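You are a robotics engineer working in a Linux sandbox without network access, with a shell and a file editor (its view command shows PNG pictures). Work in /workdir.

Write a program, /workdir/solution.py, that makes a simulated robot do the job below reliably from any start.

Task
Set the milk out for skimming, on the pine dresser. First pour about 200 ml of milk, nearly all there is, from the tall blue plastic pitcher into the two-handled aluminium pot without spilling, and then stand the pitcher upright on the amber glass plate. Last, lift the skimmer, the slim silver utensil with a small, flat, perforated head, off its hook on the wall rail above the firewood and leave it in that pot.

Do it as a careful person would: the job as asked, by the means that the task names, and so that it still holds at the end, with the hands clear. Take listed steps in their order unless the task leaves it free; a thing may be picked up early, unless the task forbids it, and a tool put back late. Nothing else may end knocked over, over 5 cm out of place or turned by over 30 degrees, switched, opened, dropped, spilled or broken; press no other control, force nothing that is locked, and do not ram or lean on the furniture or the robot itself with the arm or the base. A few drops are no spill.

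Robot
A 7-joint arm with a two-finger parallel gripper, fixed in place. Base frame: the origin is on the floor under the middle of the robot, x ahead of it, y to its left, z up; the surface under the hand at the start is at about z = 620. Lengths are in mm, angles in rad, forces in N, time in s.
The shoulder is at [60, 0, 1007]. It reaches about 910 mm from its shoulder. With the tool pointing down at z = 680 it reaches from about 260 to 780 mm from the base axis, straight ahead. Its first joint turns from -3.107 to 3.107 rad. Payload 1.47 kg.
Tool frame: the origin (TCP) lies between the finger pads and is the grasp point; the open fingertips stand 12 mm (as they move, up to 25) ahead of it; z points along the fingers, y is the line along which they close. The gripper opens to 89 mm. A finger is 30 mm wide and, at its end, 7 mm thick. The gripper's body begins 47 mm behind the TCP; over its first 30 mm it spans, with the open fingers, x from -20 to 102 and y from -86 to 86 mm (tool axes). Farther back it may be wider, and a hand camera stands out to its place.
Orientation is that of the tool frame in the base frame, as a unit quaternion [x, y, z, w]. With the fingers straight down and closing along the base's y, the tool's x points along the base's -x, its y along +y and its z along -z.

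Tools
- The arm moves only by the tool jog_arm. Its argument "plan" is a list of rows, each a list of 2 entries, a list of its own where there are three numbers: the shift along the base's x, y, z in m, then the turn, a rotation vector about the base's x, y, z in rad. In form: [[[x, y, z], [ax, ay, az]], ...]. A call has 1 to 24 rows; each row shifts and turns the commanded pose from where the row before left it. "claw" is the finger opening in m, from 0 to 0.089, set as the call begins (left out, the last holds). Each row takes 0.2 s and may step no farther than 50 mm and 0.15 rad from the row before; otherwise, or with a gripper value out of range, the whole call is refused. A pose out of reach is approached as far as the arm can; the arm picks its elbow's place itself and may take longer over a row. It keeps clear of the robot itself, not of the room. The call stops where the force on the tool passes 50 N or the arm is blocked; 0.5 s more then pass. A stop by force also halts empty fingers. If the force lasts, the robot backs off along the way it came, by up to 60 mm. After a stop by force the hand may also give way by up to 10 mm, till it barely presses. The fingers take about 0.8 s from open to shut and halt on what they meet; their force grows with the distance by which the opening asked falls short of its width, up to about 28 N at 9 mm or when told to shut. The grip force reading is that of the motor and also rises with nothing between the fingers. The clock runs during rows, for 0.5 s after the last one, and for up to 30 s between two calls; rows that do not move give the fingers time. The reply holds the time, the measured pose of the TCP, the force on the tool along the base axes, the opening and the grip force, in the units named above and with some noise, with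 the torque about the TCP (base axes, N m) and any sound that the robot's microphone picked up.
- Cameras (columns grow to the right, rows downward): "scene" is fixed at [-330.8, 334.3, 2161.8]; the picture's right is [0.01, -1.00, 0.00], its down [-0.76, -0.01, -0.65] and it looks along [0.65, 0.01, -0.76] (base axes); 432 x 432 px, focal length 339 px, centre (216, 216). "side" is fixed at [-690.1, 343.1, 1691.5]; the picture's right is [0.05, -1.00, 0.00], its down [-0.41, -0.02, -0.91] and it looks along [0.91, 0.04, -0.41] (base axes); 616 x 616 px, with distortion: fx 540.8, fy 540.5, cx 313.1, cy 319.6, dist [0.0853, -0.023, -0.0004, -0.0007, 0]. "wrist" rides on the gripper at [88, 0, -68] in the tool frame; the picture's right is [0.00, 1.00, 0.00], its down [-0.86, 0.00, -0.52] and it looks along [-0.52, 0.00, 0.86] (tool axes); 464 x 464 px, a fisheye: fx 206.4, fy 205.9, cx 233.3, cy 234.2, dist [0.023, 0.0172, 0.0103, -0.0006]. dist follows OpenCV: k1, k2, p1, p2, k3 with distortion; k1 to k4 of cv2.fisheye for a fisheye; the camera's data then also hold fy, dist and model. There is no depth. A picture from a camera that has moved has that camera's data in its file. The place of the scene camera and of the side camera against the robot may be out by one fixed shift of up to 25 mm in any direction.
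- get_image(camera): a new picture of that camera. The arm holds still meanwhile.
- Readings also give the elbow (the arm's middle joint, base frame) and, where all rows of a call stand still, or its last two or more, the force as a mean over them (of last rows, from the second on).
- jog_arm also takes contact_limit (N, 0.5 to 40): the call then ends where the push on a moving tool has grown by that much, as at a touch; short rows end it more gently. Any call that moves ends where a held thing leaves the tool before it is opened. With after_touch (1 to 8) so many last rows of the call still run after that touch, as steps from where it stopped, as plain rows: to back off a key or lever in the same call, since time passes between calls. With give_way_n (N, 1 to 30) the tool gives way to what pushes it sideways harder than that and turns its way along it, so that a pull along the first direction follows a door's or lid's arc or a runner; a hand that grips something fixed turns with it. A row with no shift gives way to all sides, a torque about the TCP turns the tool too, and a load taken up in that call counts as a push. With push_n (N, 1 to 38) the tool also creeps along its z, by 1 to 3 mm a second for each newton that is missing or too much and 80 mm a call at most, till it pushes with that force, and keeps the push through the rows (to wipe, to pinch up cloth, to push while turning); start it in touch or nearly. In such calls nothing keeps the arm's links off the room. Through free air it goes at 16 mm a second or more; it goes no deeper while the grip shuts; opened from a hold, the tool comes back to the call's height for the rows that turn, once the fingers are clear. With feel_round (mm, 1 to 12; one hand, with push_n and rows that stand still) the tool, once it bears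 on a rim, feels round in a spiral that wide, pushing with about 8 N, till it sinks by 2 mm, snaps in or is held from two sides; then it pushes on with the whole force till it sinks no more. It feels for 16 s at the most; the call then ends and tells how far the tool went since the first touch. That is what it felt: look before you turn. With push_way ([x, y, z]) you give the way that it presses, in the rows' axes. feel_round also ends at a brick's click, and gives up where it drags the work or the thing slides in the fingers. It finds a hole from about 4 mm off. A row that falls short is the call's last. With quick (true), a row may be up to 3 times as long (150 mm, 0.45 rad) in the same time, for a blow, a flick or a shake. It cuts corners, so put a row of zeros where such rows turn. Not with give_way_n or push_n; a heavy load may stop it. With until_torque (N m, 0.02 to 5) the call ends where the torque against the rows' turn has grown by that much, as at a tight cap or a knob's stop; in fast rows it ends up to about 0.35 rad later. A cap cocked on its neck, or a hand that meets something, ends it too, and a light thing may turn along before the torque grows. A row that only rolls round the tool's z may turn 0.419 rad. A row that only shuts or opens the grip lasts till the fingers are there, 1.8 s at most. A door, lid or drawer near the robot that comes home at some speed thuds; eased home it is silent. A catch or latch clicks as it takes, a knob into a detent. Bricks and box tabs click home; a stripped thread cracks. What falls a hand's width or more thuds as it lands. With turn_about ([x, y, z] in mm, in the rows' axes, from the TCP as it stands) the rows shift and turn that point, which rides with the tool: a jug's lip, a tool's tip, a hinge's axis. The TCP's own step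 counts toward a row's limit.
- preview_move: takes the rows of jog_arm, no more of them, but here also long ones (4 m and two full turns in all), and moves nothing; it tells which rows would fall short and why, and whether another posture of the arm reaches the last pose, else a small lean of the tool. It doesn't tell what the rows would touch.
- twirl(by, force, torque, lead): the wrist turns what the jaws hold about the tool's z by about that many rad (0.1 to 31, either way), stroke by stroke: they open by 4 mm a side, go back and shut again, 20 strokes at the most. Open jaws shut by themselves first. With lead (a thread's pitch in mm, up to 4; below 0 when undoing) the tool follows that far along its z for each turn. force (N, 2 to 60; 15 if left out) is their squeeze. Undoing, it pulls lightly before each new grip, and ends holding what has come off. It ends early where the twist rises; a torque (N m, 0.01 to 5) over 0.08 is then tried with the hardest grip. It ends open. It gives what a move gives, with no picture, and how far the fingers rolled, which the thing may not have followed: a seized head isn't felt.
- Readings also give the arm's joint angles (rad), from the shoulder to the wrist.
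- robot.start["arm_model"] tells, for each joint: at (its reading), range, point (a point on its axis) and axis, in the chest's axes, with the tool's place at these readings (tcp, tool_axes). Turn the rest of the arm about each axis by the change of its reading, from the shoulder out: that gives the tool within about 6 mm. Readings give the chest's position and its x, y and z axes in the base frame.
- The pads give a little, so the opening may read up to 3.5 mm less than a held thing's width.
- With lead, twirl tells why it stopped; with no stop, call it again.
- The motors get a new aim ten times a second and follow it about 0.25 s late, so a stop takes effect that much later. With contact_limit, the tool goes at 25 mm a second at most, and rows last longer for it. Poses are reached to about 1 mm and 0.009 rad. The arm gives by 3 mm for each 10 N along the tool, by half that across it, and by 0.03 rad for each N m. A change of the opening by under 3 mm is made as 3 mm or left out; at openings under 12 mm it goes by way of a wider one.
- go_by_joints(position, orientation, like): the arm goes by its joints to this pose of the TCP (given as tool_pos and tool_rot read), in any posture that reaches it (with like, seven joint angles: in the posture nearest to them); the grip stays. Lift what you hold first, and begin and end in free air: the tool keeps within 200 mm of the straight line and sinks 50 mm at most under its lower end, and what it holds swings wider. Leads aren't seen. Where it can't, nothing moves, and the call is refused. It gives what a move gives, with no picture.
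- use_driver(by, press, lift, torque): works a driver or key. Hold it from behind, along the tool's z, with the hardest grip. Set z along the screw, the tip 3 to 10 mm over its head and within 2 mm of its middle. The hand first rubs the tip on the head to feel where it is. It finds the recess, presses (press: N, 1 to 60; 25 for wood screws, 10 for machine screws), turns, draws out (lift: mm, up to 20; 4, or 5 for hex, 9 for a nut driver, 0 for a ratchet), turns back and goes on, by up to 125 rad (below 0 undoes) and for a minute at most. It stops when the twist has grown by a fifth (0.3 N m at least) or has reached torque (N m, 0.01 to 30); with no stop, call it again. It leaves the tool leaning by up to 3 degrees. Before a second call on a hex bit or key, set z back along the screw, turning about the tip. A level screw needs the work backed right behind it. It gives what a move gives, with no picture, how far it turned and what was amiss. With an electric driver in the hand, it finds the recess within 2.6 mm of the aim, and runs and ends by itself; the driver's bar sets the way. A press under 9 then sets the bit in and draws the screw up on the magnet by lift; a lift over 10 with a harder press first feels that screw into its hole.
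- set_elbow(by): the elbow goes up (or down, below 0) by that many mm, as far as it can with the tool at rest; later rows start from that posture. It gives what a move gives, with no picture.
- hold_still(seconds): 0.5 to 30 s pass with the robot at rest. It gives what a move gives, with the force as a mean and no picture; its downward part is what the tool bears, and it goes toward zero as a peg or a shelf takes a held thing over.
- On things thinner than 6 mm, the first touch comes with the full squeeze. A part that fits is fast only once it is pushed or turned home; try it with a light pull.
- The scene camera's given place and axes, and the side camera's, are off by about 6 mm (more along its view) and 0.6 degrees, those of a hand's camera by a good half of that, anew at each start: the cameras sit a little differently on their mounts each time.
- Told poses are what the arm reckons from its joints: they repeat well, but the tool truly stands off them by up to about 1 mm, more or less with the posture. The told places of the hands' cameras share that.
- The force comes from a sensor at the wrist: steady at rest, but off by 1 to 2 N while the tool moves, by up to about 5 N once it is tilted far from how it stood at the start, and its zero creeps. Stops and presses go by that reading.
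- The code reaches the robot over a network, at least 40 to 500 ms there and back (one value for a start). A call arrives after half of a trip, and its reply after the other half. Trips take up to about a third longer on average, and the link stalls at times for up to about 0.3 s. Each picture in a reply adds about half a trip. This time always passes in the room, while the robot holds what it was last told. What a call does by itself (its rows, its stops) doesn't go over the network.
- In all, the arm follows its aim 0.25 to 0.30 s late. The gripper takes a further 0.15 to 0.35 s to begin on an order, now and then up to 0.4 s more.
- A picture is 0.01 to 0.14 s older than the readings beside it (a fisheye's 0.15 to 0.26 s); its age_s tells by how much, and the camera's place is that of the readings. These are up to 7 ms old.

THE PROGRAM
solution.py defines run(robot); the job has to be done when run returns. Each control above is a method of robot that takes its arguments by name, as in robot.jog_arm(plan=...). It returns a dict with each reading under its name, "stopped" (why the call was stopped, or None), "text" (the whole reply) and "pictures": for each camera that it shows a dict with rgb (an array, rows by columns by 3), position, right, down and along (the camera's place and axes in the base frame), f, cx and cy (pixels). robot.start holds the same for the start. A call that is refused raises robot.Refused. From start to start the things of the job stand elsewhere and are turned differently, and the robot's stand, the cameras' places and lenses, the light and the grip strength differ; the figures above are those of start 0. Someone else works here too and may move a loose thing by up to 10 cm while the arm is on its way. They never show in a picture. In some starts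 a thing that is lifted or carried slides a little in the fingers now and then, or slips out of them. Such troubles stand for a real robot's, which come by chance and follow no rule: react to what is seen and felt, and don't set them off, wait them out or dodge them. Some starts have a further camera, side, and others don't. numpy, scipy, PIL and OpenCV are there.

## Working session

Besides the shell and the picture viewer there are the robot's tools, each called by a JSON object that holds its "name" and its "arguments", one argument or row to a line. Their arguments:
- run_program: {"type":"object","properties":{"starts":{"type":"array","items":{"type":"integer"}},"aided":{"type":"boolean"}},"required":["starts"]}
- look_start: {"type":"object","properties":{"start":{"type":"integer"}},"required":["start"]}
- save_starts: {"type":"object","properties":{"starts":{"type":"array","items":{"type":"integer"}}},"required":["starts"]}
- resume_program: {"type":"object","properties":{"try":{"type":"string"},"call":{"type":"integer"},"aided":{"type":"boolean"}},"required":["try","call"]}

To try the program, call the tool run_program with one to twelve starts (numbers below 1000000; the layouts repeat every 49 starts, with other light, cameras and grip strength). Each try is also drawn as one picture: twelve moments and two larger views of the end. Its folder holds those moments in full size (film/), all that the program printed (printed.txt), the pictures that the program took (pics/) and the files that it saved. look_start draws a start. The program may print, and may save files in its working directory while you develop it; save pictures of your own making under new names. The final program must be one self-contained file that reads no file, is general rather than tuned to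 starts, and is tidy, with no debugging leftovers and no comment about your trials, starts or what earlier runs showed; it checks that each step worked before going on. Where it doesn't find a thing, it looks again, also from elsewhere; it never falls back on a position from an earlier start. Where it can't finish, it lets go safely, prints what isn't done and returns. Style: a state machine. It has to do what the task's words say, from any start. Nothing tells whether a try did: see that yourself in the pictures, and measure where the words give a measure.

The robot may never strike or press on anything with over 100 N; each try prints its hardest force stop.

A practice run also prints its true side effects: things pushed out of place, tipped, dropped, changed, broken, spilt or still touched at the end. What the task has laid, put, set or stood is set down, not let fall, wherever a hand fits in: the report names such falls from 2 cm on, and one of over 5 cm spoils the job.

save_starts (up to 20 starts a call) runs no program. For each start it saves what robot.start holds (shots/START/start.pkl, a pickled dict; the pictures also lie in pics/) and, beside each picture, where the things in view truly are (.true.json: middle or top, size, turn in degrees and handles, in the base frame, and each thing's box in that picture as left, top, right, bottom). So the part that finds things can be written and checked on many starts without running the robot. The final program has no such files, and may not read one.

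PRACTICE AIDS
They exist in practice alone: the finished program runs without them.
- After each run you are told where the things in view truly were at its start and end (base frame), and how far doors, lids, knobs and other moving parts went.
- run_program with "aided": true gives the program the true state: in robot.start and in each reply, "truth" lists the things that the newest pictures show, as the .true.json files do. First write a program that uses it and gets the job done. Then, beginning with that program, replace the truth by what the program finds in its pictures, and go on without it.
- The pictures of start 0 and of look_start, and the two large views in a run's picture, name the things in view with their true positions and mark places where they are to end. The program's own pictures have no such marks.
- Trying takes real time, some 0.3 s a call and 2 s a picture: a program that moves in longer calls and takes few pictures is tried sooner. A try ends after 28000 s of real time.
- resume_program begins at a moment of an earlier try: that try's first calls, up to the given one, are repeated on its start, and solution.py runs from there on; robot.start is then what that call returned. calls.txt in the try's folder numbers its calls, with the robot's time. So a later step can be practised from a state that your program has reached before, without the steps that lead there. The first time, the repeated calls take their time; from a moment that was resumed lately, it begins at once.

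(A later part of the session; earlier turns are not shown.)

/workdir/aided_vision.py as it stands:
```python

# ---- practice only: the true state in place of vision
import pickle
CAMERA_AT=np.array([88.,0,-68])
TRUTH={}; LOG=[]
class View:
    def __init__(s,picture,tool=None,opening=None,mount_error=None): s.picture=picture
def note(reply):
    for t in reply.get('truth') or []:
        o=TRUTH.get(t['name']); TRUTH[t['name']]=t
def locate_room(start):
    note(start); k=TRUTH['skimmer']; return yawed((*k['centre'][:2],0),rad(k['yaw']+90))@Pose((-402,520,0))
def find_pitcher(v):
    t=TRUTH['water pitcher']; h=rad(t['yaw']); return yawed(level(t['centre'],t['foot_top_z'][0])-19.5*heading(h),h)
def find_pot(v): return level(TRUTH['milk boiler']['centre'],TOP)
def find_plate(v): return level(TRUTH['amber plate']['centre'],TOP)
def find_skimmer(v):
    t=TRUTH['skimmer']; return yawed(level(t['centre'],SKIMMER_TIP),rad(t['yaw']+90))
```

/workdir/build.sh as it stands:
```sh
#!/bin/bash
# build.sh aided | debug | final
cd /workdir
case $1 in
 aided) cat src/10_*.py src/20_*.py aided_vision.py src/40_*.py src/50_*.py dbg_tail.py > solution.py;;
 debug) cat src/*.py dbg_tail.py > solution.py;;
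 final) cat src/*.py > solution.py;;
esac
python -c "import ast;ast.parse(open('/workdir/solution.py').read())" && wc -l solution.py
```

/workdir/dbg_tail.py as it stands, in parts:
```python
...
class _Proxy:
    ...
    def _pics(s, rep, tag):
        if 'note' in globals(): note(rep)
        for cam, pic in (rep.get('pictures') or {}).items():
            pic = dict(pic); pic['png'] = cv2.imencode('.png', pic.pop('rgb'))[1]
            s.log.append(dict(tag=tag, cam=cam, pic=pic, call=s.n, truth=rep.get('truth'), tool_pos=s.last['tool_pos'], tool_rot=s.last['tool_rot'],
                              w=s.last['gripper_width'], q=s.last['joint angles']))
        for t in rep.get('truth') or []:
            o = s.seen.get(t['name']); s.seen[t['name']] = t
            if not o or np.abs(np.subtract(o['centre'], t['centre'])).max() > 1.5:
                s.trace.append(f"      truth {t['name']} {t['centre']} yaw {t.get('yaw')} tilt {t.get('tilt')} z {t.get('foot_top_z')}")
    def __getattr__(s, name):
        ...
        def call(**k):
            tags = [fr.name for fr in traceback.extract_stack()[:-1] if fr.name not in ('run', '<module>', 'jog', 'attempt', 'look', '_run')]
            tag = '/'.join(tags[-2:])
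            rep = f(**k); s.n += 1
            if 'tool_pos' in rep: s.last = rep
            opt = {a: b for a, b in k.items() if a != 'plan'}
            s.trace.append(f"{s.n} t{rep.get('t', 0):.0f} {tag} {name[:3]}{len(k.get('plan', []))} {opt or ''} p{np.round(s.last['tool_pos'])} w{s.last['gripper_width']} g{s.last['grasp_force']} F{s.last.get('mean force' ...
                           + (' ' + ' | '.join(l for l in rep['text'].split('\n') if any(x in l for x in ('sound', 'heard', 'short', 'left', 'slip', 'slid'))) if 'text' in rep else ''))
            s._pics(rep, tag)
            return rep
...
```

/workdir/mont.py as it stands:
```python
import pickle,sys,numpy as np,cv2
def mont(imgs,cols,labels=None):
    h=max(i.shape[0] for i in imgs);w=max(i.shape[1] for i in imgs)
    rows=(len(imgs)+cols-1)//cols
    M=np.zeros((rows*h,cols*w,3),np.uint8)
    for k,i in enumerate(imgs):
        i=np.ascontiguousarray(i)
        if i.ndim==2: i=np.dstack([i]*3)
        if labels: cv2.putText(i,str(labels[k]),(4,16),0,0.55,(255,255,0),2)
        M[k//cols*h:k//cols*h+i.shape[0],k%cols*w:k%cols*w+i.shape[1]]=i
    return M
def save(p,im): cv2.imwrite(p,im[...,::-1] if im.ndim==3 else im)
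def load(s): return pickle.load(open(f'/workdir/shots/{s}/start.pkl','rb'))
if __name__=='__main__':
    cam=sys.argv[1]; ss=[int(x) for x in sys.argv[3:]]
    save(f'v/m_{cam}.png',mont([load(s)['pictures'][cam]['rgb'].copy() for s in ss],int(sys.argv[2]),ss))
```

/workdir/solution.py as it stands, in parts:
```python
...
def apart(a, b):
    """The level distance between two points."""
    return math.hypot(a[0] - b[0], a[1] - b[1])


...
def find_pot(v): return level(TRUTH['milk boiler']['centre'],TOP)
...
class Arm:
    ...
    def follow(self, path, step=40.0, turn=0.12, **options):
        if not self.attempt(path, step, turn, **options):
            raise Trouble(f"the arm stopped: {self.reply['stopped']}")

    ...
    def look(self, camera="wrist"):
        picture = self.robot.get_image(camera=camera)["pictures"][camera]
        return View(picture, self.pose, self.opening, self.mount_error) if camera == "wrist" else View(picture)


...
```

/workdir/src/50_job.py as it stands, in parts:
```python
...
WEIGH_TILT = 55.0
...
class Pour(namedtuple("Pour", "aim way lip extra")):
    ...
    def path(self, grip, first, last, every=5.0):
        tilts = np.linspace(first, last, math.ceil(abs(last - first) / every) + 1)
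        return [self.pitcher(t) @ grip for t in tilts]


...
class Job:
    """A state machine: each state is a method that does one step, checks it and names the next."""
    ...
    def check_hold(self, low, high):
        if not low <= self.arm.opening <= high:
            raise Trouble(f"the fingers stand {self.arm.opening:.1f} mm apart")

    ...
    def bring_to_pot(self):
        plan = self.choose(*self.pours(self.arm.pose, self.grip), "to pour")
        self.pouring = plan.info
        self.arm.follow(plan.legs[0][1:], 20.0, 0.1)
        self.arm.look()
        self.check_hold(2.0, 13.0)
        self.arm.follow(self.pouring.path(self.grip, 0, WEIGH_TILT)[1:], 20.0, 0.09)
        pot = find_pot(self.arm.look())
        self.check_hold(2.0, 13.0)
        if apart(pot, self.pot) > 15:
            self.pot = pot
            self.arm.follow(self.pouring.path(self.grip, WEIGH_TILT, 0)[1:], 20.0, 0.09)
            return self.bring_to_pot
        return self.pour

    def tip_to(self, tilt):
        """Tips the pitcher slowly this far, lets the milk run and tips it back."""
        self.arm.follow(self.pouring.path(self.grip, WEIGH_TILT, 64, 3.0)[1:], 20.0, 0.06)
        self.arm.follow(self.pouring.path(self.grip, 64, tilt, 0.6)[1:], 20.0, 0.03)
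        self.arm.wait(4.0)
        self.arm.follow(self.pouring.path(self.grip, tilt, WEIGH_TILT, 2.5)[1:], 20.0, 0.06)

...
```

View /workdir/runs/009_start19/film.png

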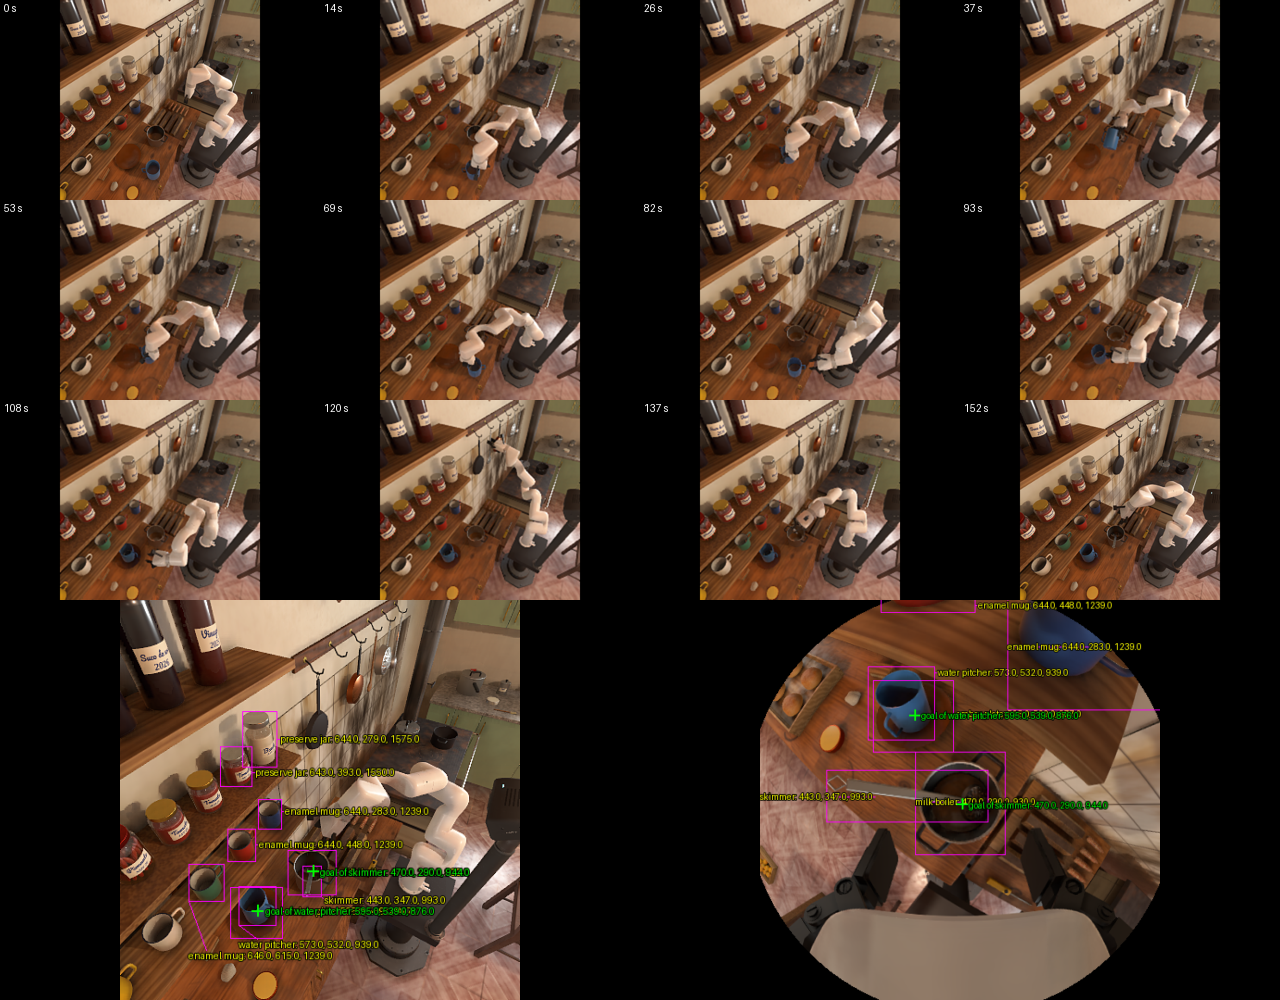

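```bash
cd /workdir && python - <<'E'
p='dbg_tail.py'; s=open(p).read()
s=s.replace("            o = s.seen.get(t['name'])","            if t['name'] not in ('water pitcher', 'milk boiler', 'amber plate', 'skimmer'): continue\n            o = s.seen.get(t['name'])")
s=s.replace("'look', '_run')","'look', '_run', '_run_code', 'follow')")
open(p,'w').write(s)
E
grep -v -E "mug|jar|tin of|felt|skillet|get0" runs/009_start19/trace.txt | sed -E "s/ +/ /g; s/\.0,/,/g; s/_run_code\///; s/\/follow//" | cut -c1-170 | tail -n +8
```

```text
6 t14 take_by_rim jog8 {'claw': 0.05} p[ 295. 529. 1049.] w50.0 g0.1 F[0, -0.6, 0.3] T[0.07, 0, 0.0] 
 truth dresser top drawer [426, 800, 729.0] yaw None tilt None z None
8 t18 take_by_rim jog7 {'contact_limit': 6} p[293. 528. 985.] w50.0 g0.0 F[0.1, 0.1, 0.3] T[-0.01, 0, -0.01] 
 truth scrubbing brush [670, 743, 882.0] yaw 100.0 tilt 0 z [865, 899.0]
9 t21 take_by_rim/set_opening jog6 {'claw': 0.0} p[293. 528. 985.] w4.4 g26.5 F[0.45, -0.42, 0.19] T[-0.15, -0.07, -0.05] 
 truth water pitcher [353, 552, 935.0] yaw 32.0 tilt 0 z [865, 1005.0]
11 t23 take_by_rim jog5 p[ 294. 528. 1030.] w4.4 g26.5 F[-0.1, -0.1, -3.6] T[-0.04, 0.14, 0.0] 
 truth water pitcher [354, 552, 980.0] yaw 32.0 tilt 1 z [909, 1051.0]
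13 t26 bring_to_pot jog6 p[ 376. 486. 1032.] w4.4 g26.4 F[0.4, -0.5, -3.2] T[0, 0.15, -0.02] 
 truth water pitcher [440, 474, 983.0] yaw 0.0 tilt 0 z [912, 1053.0]
15 t30 bring_to_pot jog12 p[ 402. 383. 1101.] w4.4 g26.7 F[-0.9, -2.2, -4.1] T[0.09, 0.03, -0.2] 
 truth water pitcher [452, 421, 1048.0] yaw 6.0 tilt 54 z [954, 1143.0]
17 t32 tip_to jog3 p[ 411. 357. 1106.] w4.4 g26.4 F[-1.7, -2.3, -4.6] T[0.09, 0.03, -0.3] 
 truth water pitcher [459, 403, 1058.0] yaw 8.0 tilt 64 z [968, 1149.0]
18 t37 tip_to jog24 p[ 414. 338. 1107.] w3.7 g25.3 F[-2.3, -2.2, -4.5] T[0.1, 0.08, -0.41] 
 truth water pitcher [459, 395, 1069.0] yaw 12.0 tilt 77 z [989, 1148.0]
19 t41 tip_to jog16 p[ 417. 323. 1103.] w3.7 g25.9 F[-2.5, -2.5, -3.7] T[0.15, 0.11, -0.45] 
 truth water pitcher [461, 385, 1072.0] yaw 14.0 tilt 86 z [1002, 1142.0]
20 t46 tip_to/wait hol0 {'seconds': 4.0} p[ 417. 323. 1103.] w3.7 g25.3 F[-2.42, -2.55, -3.42] T[0.14, 0.1, -0.44] 
21 t50 tip_to jog14 p[ 404. 382. 1101.] w3.7 g26.0 F[-1.4, -2, -2.3] T[0.18, -0.03, -0.22] 
 truth water pitcher [453, 420, 1049.0] yaw 8.0 tilt 53 z [955, 1143.0]
22 t53 pour jog12 p[ 375. 485. 1031.] w3.7 g25.7 F[0.2, -0.1, -1.4] T[0.04, 0.11, 0.01] 
 truth water pitcher [439, 473, 982.0] yaw 2.0 tilt 2 z [910, 1054.0]
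24 t61 park jog24 p[ 381. 532. 1031.] w3.7 g25.9 F[0.1, 0, -1.3] T[0.04, -0.05, 0.0] 
 truth water pitcher [326, 497, 981.0] yaw -134.0 tilt 2 z [909, 1053.0]
25 t62 park jog2 p[ 388. 533. 1032.] w3.7 g26.1 F[-0.1, -0.1, -1.3] T[0.03, -0.1, 0.0] 
 truth water pitcher [327, 511, 982.0] yaw -148.0 tilt 3 z [910, 1055.0]
26 t64 lower jog3 p[390. 531. 996.] w3.7 g25.7 F[0.2, -0.2, -1.4] T[0.05, -0.05, 0.0] 
 truth water pitcher [329, 510, 946.0] yaw -148.0 tilt 2 z [874, 1019.0]
27 t66 park/lower jog8 {'contact_limit': 2.5} p[389. 532. 986.] w3.7 g26.1 F[0.1, 0.1, -0.1] T[-0.01, -0.01, 0.0] stopped in row 7: the force on the tool changed by as mu
 truth water pitcher [327, 511, 937.0] yaw -148.0 tilt 2 z [865, 1009.0]
28 t69 park/set_opening jog6 {'claw': 0.04} p[389. 532. 986.] w40.0 g0.1 F[0.09, 0.02, 0.12] T[0.01, 0.01, 0.0] 
 truth water pitcher [326, 513, 935.0] yaw -150.0 tilt 0 z [865, 1005.0]
29 t70 park jog5 p[ 390. 531. 1050.] w40.0 g0.0 F[0.3, -0.3, 0.3] T[0.04, 0.05, -0.01] 
30 t76 travel jog24 {'claw': 0.089} p[ 361. 495. 1211.] w88.8 g0.2 F[-1.7, -0.3, 1.9] T[-0.13, -0.1, -0.12] 
31 t78 travel jog2 {'claw': 0.089} p[ 326. 487. 1151.] w88.8 g0.1 F[-0.8, -0.4, 1.5] T[-0.05, -0.04, -0.03] 
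33 t82 take_by_handle jog9 {'claw': 0.045} p[ 226. 456. 1005.] w45.1 g0.0 F[-2.5, 0.6, 2.8] T[-0.24, 0.15, -0.23] 
35 t85 take_by_handle jog6 {'contact_limit': 6} p[269. 479. 980.] w45.1 g0.0 F[-2.3, 1, 2.4] T[-0.24, 0.11, -0.26] 
36 t88 take_by_handle/set_opening jog6 {'claw': 0.0} p[268. 479. 980.] w8.1 g28.1 F[-2.37, 0.75, 2.47] T[-0.21, 0.09, -0.23] 
38 t90 take_by_handle jog5 p[ 268. 479. 1025.] w8.1 g27.4 F[-2.4, 0.9, 0.9] T[-0.29, 0.22, -0.25] 
 truth water pitcher [326, 513, 980.0] yaw -150.0 tilt 0 z [910, 1050.0]
40 t93 stand_on_plate jog7 p[ 405. 489. 1025.] w8.1 g27.6 F[-2.1, 1.3, 0.9] T[-0.22, 0.29, -0.24] 
 truth water pitcher [470, 507, 980.0] yaw -165.0 tilt 0 z [910, 1050.0]
42 t96 stand_on_plate jog6 p[ 512. 517. 1017.] w8.1 g27.7 F[-2.2, 1.3, 1.0] T[-0.23, 0.3, -0.24] 
 truth water pitcher [578, 535, 972.0] yaw -165.0 tilt 0 z [901, 1042.0]
44 t98 lower jog2 p[513. 517. 999.] w8.1 g27.9 F[-2, 1.5, 1.1] T[-0.23, 0.32, -0.25] 
 truth water pitcher [576, 534, 952.0] yaw -165.0 tilt 2 z [880, 1025.0]
45 t100 stand_on_plate/lower jog9 {'contact_limit': 2.5} p[513. 517. 988.] w8.1 g27.8 F[-2.2, 1.1, 1.6] T[-0.21, 0.24, -0.23] stopped in row 7: the force on the tool chan
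 truth water pitcher [576, 533, 941.0] yaw -165.0 tilt 2 z [869, 1014.0]
46 t103 stand_on_plate/set_opening jog6 {'claw': 0.04} p[512. 516. 988.] w40.3 g0.0 F[-2.36, 1.21, 2.48] T[-0.2, 0.18, -0.24] 
 truth water pitcher [573, 532, 939.0] yaw -165.0 tilt 0 z [869, 1009.0]
47 t105 stand_on_plate jog6 p[ 461. 503. 1020.] w40.3 g0.0 F[-2.1, 1.5, 2.5] T[-0.2, 0.17, -0.26] 
49 t108 stand_on_plate jog3 p[ 390. 504. 1020.] w40.3 g0.0 F[-2, 1.3, 2.7] T[-0.19, 0.21, -0.23] 
50 t114 travel jog23 {'claw': 0.089} p[ 443. -281. 1438.] w88.8 g0.0 F[-3, 1.9, 1.6] T[0.09, 0.34, -0.19] 
 truth copper pan [675, -530, 1474.0] yaw -90.0 tilt 0 z [1319, 1629.0]
52 t116 take_skimmer jog5 p[ 600. -329. 1492.] w88.8 g0.1 F[-3.7, 2, 1.9] T[0.07, 0.41, -0.3] 
 truth jam spoon [675, -730, 1465.0] yaw -90.0 tilt 0 z [1300, 1629.0]
54 t119 take_skimmer jog6 {'claw': 0.05} p[ 668. -330. 1509.] w50.0 g0.0 F[-3.1, 1.6, 1.5] T[0.05, 0.36, -0.22] 
55 t120 settle jog1 p[ 668. -330. 1509.] w50.0 g0.1 F[-3.5, 1.8, 1.7] T[0.05, 0.38, -0.25] 
57 t123 take_skimmer/set_opening jog6 {'claw': 0.0} p[ 668. -330. 1509.] w17.8 g27.6 F[-3.32, 1.68, 1.73] T[0.07, 0.38, -0.25] 
59 t128 take_skimmer jog18 {'contact_limit': 6} p[ 598. -330. 1541.] w17.8 g27.7 F[-2.6, 2.2, 1.5] T[0.03, 0.39, -0.31] 
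 truth skimmer [598, -330, 1485.0] yaw -89.0 tilt 8 z [1309, 1661.0]
61 t134 bring_skimmer jog24 p[ 370. 196. 1322.] w17.8 g28.0 F[-3.3, -0.4, 0.7] T[-0.17, 0.11, -0.37] 
 truth skimmer [381, 178, 1270.0] yaw -33.0 tilt 26 z [1095, 1446.0]
62 t137 bring_skimmer jog8 p[ 413. 379. 1226.] w17.8 g27.2 F[-2.7, -1.3, -0.1] T[-0.06, -0.02, -0.33] 
 truth skimmer [434, 362, 1173.0] yaw -10.0 tilt 31 z [1002, 1344.0]
64 t140 bring_skimmer jog8 p[ 412. 378. 1110.] w17.8 g27.8 F[-2.6, -1.4, 0.1] T[-0.07, -0.02, -0.31] 
 truth skimmer [432, 360, 1057.0] yaw -10.0 tilt 31 z [886, 1227.0]
66 t142 lower jog3 p[ 412. 379. 1084.] w17.8 g27.8 F[-2.7, -1.7, -0.3] T[-0.02, -0.02, -0.33] 
 truth skimmer [432, 361, 1031.0] yaw -10.0 tilt 31 z [861, 1202.0]
67 t143 bring_skimmer/lower jog11 {'contact_limit': 2.5} p[ 413. 379. 1079.] w17.8 g27.6 F[-2.5, -1.2, -0.3] T[-0.04, -0.05, -0.33] stopped in row 5: the force on the too
 truth skimmer [433, 361, 1026.0] yaw -9.0 tilt 32 z [856, 1196.0]
69 t146 bring_skimmer/set_opening jog6 {'claw': 0.04} p[ 412. 380. 1079.] w39.6 g0.1 F[-2.63, -1.2, 0.55] T[-0.05, -0.04, -0.32] 
 truth skimmer [443, 347, 993.0] yaw 26.0 tilt 47 z [867, 1119.0]
70 t148 bring_skimmer jog5 p[ 399. 326. 1090.] w39.6 g0.2 F[-2.9, -1.2, 0.3] T[-0.01, -0.06, -0.37] 
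72 t152 travel jog11 {'claw': 0.089} p[ 439. 268. 1211.] w88.8 g0.0 F[-0.9, 0.7, 1.7] T[-0.17, 0, -0.08] 
```

```bash
cd /workdir && cat > logs.py <<'E'
import pickle,cv2,numpy as np,glob
from mont import mont,save
def loadrun(d):
    if not d.startswith('runs'): d=sorted(glob.glob(f'/workdir/runs/{int(d):03d}_*'))[0]
    D=pickle.load(open(d+'/log.pkl','rb'))
    for e in D['log']: e['pic']['rgb']=cv2.imdecode(e['pic'].pop('png'),1)
    D['start']['pictures']={e['cam']:e['pic'] for e in D['log'] if e['tag']=='start'}
    return D['start'],D['log']
if __name__=='__main__':
    import sys
    _,L=loadrun(sys.argv[1]); sc=float(sys.argv[3]); idx=[int(i) for i in sys.argv[4:]] or [i for i,e in enumerate(L) if e['cam']=='wrist']
    save('v/a.png',mont([cv2.resize(L[i]['pic']['rgb'],None,fx=sc,fy=sc,interpolation=cv2.INTER_CUBIC if sc>1 else cv2.INTER_AREA) for i in idx],int(sys.argv[2]),[f"{i} {L[i]['tag'].split('/')[-1]}" for i in idx]))
E
python logs.py 9 6 0.7
```

```text
(no output)
```

View /workdir/v/a.png

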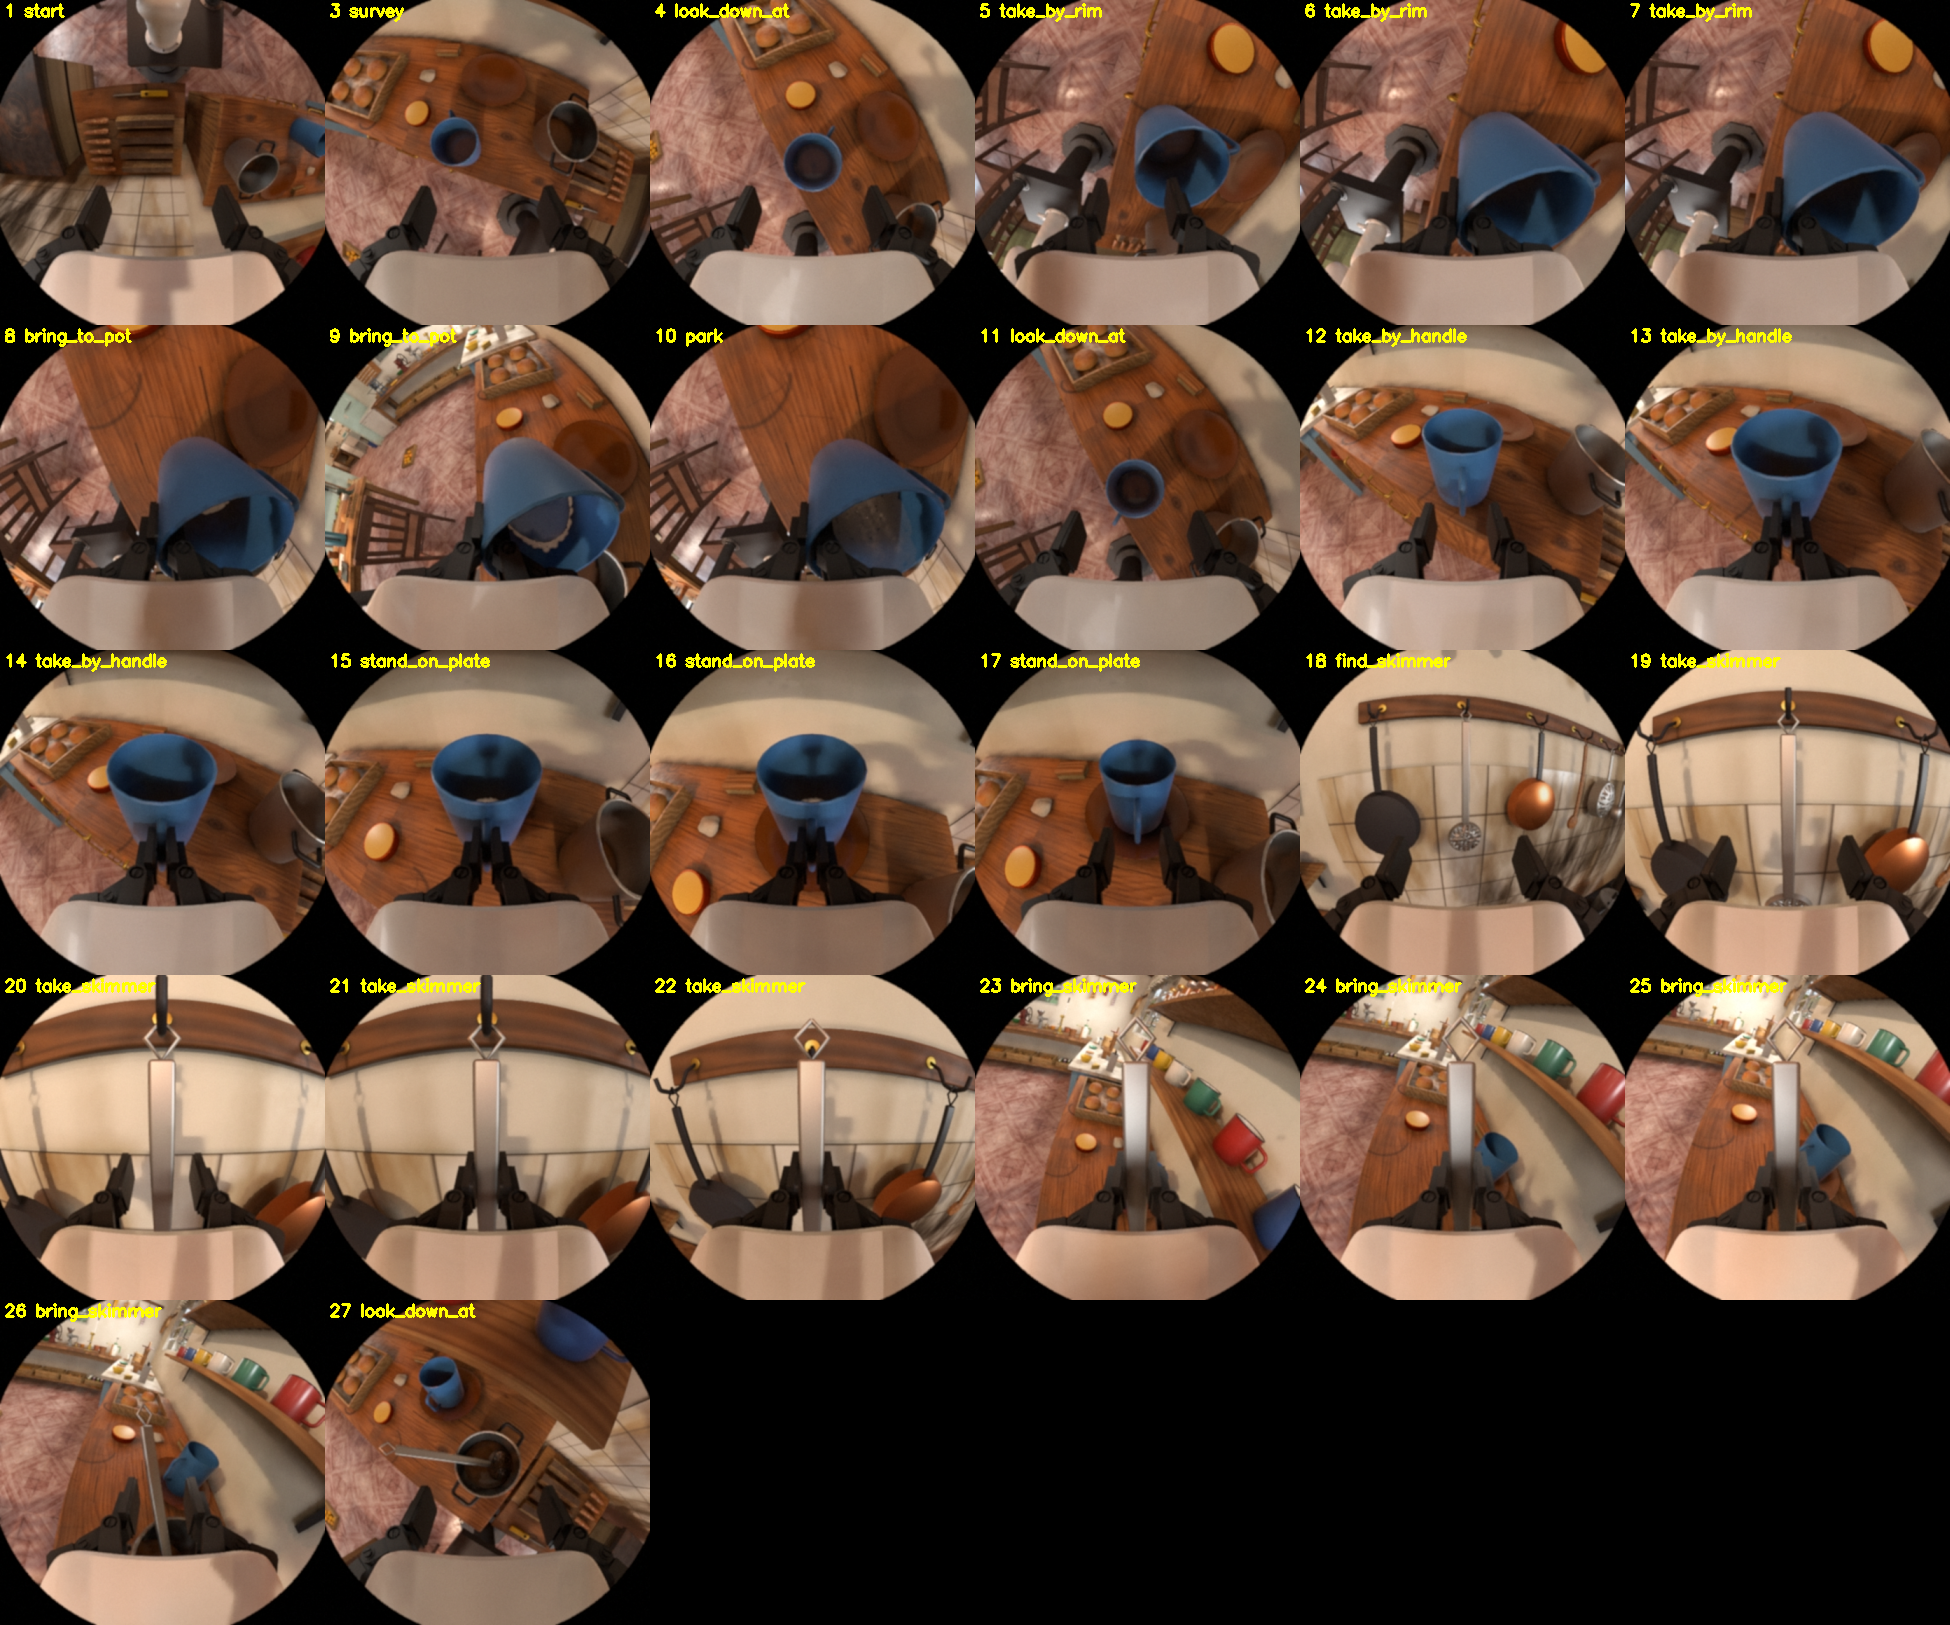

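```bash
cd /workdir && cat > exp_tail.py <<'E'

def _pour(self):
    self.arm.look('scene')
    W=[self.arm.load(20)]
    for t in (80,84,87,100):
        self.tip_to(t); W.append(self.arm.load(20))
    print('loads',np.round(W,2),'left ml',np.round((np.array(W)-W[-1])/0.0101))
    self.arm.follow(self.pouring.path(self.grip, WEIGH_TILT, 0)[1:], 20.0, 0.09)
    return self.park
Job.pour=_pour
_bs=Job.bring_skimmer
def bring_skimmer(self):
    try: return _bs(self)
    finally: self.arm.look('scene')
Job.bring_skimmer=bring_skimmer
E
sed -i 's/src\/50_\*.py dbg_tail.py > solution.py;;\n debug/X/' build.sh && sed -i '/^ aided/s/dbg_tail.py/exp_tail.py dbg_tail.py/' build.sh && python - <<'E'
p='/workdir/src/50_job.py'; s=open(p).read()
s=s.replace('''        pot = find_pot(self.arm.look())
        self.check_hold(9.0, 22.0)
''','''        self.arm.look("scene")
        pot = find_pot(self.arm.look())
        self.check_hold(9.0, 22.0)
        if apart(pot, self.pot) > 8:
            self.pot = pot
            return self.bring_skimmer
''')
open(p,'w').write(s)
E
./build.sh aided
```

```text
830 solution.py
```

{"name": "run_program", "arguments": {
  "starts": [0,1,2,3,4,5],
  "aided": true
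}}

```text
start 0: the program ran to its end; ended at 318 s after 152 calls; force stops 0; side effects: none; picture: runs/010_start0/film.png
truly, at the start (base frame, mm): water pitcher middle [44.0, 558.0, 935.0], turned 56.0 degrees; milk boiler middle [243.0, 430.0, 930.0], turned 38.0 degrees; amber plate middle [155.0, 749.0, 877.0], turned 135.0 degrees; skimmer middle [817.0, 138.0, 1453.0], turned -45.0 degrees
truly, at the end (base frame, mm): water pitcher middle [-13.0, 546.0, 935.0], turned -129.0 degrees; milk boiler middle [243.0, 430.0, 930.0], turned 38.0 degrees; amber plate middle [155.0, 749.0, 877.0], turned 135.0 degrees; skimmer middle [817.0, 138.0, 1453.0], turned -45.0 degrees; open tin of beeswax middle [-128.0, 749.0, 876.0], turned 135.0 degrees; felt polishing pad middle [-51.0, 824.0, 876.0]; enamel mug middle [244.0, 666.0, 1239.0], turned -46.0 degrees; enamel mug middle [128.0, 786.0, 1239.0], turned -45.0 degrees; dresser top drawer middle [-159.0, 761.0, 729.0], slid to 0.0 (shut 0.0, open 304.0)
truly, parts that move: dresser top drawer slides from 0 (shut) to 304 (open) mm: 0 at the start, 0 to 0 on the way, 0 at the end
loads [3.93 2.64 2.13 1.95 1.58] left ml [232. 105.  55.  37.   0.]
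take_by_handle: the fingers stand 0.0 mm apart
Traceback (most recent call last):
  File "solution.py", line 824, in run
    _run(P)
    ~~~~^^^
  File "solution.py", line 771, in run
    Job(robot).run()
    ~~~~~~~~~~~~~~^^
  File "solution.py", line 439, in run
    state = state()
  File "solution.py", line 660, in take_by_handle
    self.check_hold(4.0, 14.0)
    ~~~~~~~~~~~~~~~^^^^^^^^^^^
  File "solution.py", line 504, in check_hold
    raise Trouble(f"the fingers stand {self.arm.opening:.1f} mm apart")
<run_path>.Trouble: the fingers stand 0.0 mm apart

calls 152 pics 14 cpu 14 t 317.6

start 1: the program ran to its end; ended at 379 s after 190 calls; force stops 0; side effects: none; picture: runs/010_start1/film.png
truly, at the start (base frame, mm): water pitcher middle [416.0, 640.0, 935.0], turned -10.0 degrees; milk boiler middle [434.0, 321.0, 930.0], turned 47.0 degrees; amber plate middle [628.0, 590.0, 877.0], turned -83.0 degrees; skimmer middle [676.0, -330.0, 1453.0], turned -90.0 degrees; iron skillet middle [676.0, -130.0, 1454.0], turned -90.0 degrees; enamel mug middle [644.0, 283.0, 1239.0], turned -90.0 degrees
truly, at the end (base frame, mm): water pitcher middle [607.0, 590.0, 939.0], turned -180.0 degrees; milk boiler middle [434.0, 321.0, 930.0], turned 47.0 degrees; amber plate middle [628.0, 590.0, 877.0], turned -83.0 degrees; skimmer middle [435.0, 382.0, 992.0], turned 1.0 degrees; enamel mug middle [644.0, 283.0, 1239.0], turned -90.0 degrees; enamel mug middle [644.0, 448.0, 1239.0], turned -91.0 degrees; enamel mug middle [646.0, 615.0, 1239.0], turned -90.0 degrees; preserve jar middle [643.0, 393.0, 1550.0], turned -96.0 degrees; preserve jar middle [644.0, 279.0, 1575.0], turned -92.0 degrees
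truly, parts that move: dresser top drawer slides from 0 (shut) to 304 (open) mm: 0 at the start, 0 to 0 on the way, 0 at the end
loads [2.81 1.73 1.23 0.85 0.72] left ml [207. 101.  51.  13.   0.]
calls 190 pics 31 cpu 10 t 377.6

start 2: the program ran to its end; ended at 362 s after 191 calls; force stops 0; side effects: none; picture: runs/010_start2/film.png
truly, at the start (base frame, mm): water pitcher middle [399.0, 608.0, 935.0], turned -179.0 degrees; milk boiler middle [548.0, 252.0, 930.0], turned 58.0 degrees; amber plate middle [649.0, 531.0, 877.0], turned 98.0 degrees; skimmer middle [726.0, -380.0, 1453.0], turned -90.0 degrees
truly, at the end (base frame, mm): water pitcher middle [629.0, 532.0, 939.0], turned -180.0 degrees; milk boiler middle [548.0, 252.0, 930.0], turned 58.0 degrees; amber plate middle [649.0, 531.0, 877.0], turned 98.0 degrees; skimmer middle [521.0, 309.0, 993.0], turned 27.0 degrees; enamel mug middle [694.0, 233.0, 1239.0], turned -90.0 degrees; enamel mug middle [694.0, 398.0, 1239.0], turned -91.0 degrees; enamel mug middle [696.0, 565.0, 1239.0], turned -90.0 degrees; preserve jar middle [693.0, 343.0, 1550.0], turned -96.0 degrees; preserve jar middle [694.0, 229.0, 1575.0], turned -92.0 degrees; preserve jar middle [694.0, 462.0, 1550.0], turned -102.0 degrees
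truly, parts that move: dresser top drawer slides from 0 (shut) to 304 (open) mm: 0 at the start, 0 to 0 on the way, 0 at the end
loads [2.93 1.7  1.18 1.12 1.01] left ml [190.  68.  16.  11.   0.]
calls 191 pics 31 cpu 25 t 361.8

start 3: the program ran to its end; ended at 292 s after 157 calls; force stops 0; side effects: water pitcher is still touched; picture: runs/010_start3/film.png
truly, at the start (base frame, mm): water pitcher middle [336.0, 616.0, 935.0], turned -4.0 degrees; milk boiler middle [492.0, 356.0, 930.0], turned -173.0 degrees; amber plate middle [585.0, 597.0, 877.0], turned 85.0 degrees; skimmer middle [676.0, -330.0, 1453.0], turned -90.0 degrees; iron skillet middle [676.0, -130.0, 1454.0], turned -90.0 degrees; enamel mug middle [644.0, 283.0, 1239.0], turned -90.0 degrees
truly, at the end (base frame, mm): water pitcher middle [433.0, 581.0, 935.0], turned 157.0 degrees; milk boiler middle [492.0, 356.0, 930.0], turned -173.0 degrees; amber plate middle [603.0, 597.0, 877.0], turned 90.0 degrees; skimmer middle [676.0, -330.0, 1453.0], turned -90.0 degrees; open tin of beeswax middle [380.0, 770.0, 876.0], turned 90.0 degrees; felt polishing pad middle [546.0, 769.0, 876.0]; enamel mug middle [646.0, 615.0, 1239.0], turned -90.0 degrees; scrubbing brush middle [650.0, 780.0, 882.0], turned 100.0 degrees; enamel mug middle [644.0, 448.0, 1239.0], turned -91.0 degrees; dresser top drawer middle [426.0, 800.0, 729.0], slid to 0.0 (shut 0.0, open 304.0); enamel mug middle [644.0, 780.0, 1239.0], turned -89.0 degrees; bread roll middle [408.0, 1010.0, 898.0]; enamel mug middle [644.0, 283.0, 1239.0], turned -90.0 degrees
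truly, parts that move: dresser top drawer slides from 0 (shut) to 304 (open) mm: 0 at the start, 0 to 0 on the way, 0 at the end
loads [6.03 4.85 4.23 3.65 3.35] left ml [266. 149.  87.  30.   0.]
stand_on_plate: the arm stopped: stopped in row 8: the held thing left the tool; the commanded pose is now the measured one
Traceback (most recent call last):
  File "solution.py", line 824, in run
    _run(P)
    ~~~~^^^
  File "solution.py", line 771, in run
    Job(robot).run()
    ~~~~~~~~~~~~~~^^
  File "solution.py", line 439, in run
    state = state()
  File "solution.py", line 672, in stand_on_plate
    self.arm.follow([pose], 20.0, 0.1)
    ~~~~~~~~~~~~~~~^^^^^^^^^^^^^^^^^^^
  File "solution.py", line 348, in follow
    raise Trouble(f"the arm stopped: {self.reply['stopped']}")
<run_path>.Trouble: the arm stopped: stopped in row 8: the held thing left the tool; the commanded pose is now the measured one

calls 157 pics 16 cpu 5 t 292.0

start 4: the program ran to its end; ended at 342 s after 190 calls; force stops 0; side effects: none; picture: runs/010_start4/film.png
truly, at the start (base frame, mm): water pitcher middle [356.0, 500.0, 935.0], turned -84.0 degrees; milk boiler middle [509.0, 217.0, 930.0], turned -151.0 degrees; amber plate middle [568.0, 489.0, 877.0], turned 85.0 degrees; skimmer middle [676.0, -380.0, 1453.0], turned -90.0 degrees; iron skillet middle [676.0, -180.0, 1454.0], turned -90.0 degrees; enamel mug middle [644.0, 233.0, 1239.0], turned -90.0 degrees
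truly, at the end (base frame, mm): water pitcher middle [550.0, 480.0, 939.0], turned -150.0 degrees; milk boiler middle [509.0, 217.0, 930.0], turned -151.0 degrees; amber plate middle [568.0, 489.0, 877.0], turned 85.0 degrees; skimmer middle [471.0, 266.0, 992.0], turned 43.0 degrees; enamel mug middle [644.0, 233.0, 1239.0], turned -90.0 degrees; enamel mug middle [644.0, 398.0, 1239.0], turned -91.0 degrees; preserve jar middle [644.0, 229.0, 1575.0], turned -92.0 degrees; preserve jar middle [643.0, 343.0, 1550.0], turned -96.0 degrees; enamel mug middle [646.0, 565.0, 1239.0], turned -90.0 degrees
truly, parts that move: dresser top drawer slides from 0 (shut) to 304 (open) mm: 0 at the start, 0 to 0 on the way, 0 at the end
loads [3.01 2.08 1.49 1.08 0.64] left ml [235. 142.  84.  43.   0.]
calls 190 pics 31 cpu 28 t 341.6

start 5: the program ran to its end; ended at 330 s after 203 calls; force stops 0; side effects: water pitcher tipped; lunch plate was pushed out of place; picture: runs/010_start5/film.png
truly, at the start (base frame, mm): water pitcher middle [382.0, 633.0, 935.0], turned 132.0 degrees; milk boiler middle [415.0, 372.0, 930.0], turned -7.0 degrees; amber plate middle [607.0, 592.0, 877.0], turned -174.0 degrees; skimmer middle [726.0, -280.0, 1453.0], turned -90.0 degrees; iron skillet middle [726.0, -80.0, 1454.0], turned -90.0 degrees
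truly, at the end (base frame, mm): water pitcher middle [562.0, 597.0, 950.0], turned 132.0 degrees; milk boiler middle [415.0, 372.0, 930.0], turned -7.0 degrees; amber plate middle [693.0, 591.0, 877.0], turned -163.0 degrees; skimmer middle [398.0, 431.0, 992.0], turned 10.0 degrees; enamel mug middle [694.0, 333.0, 1239.0], turned -90.0 degrees; enamel mug middle [694.0, 498.0, 1239.0], turned -91.0 degrees
truly, parts that move: dresser top drawer slides from 0 (shut) to 304 (open) mm: 0 at the start, 0 to 0 on the way, 0 at the end
loads [3.24 1.81 1.5  1.29 0.82] left ml [241.  98.  67.  47.   0.]
calls 203 pics 38 cpu 6 t 330.2
```

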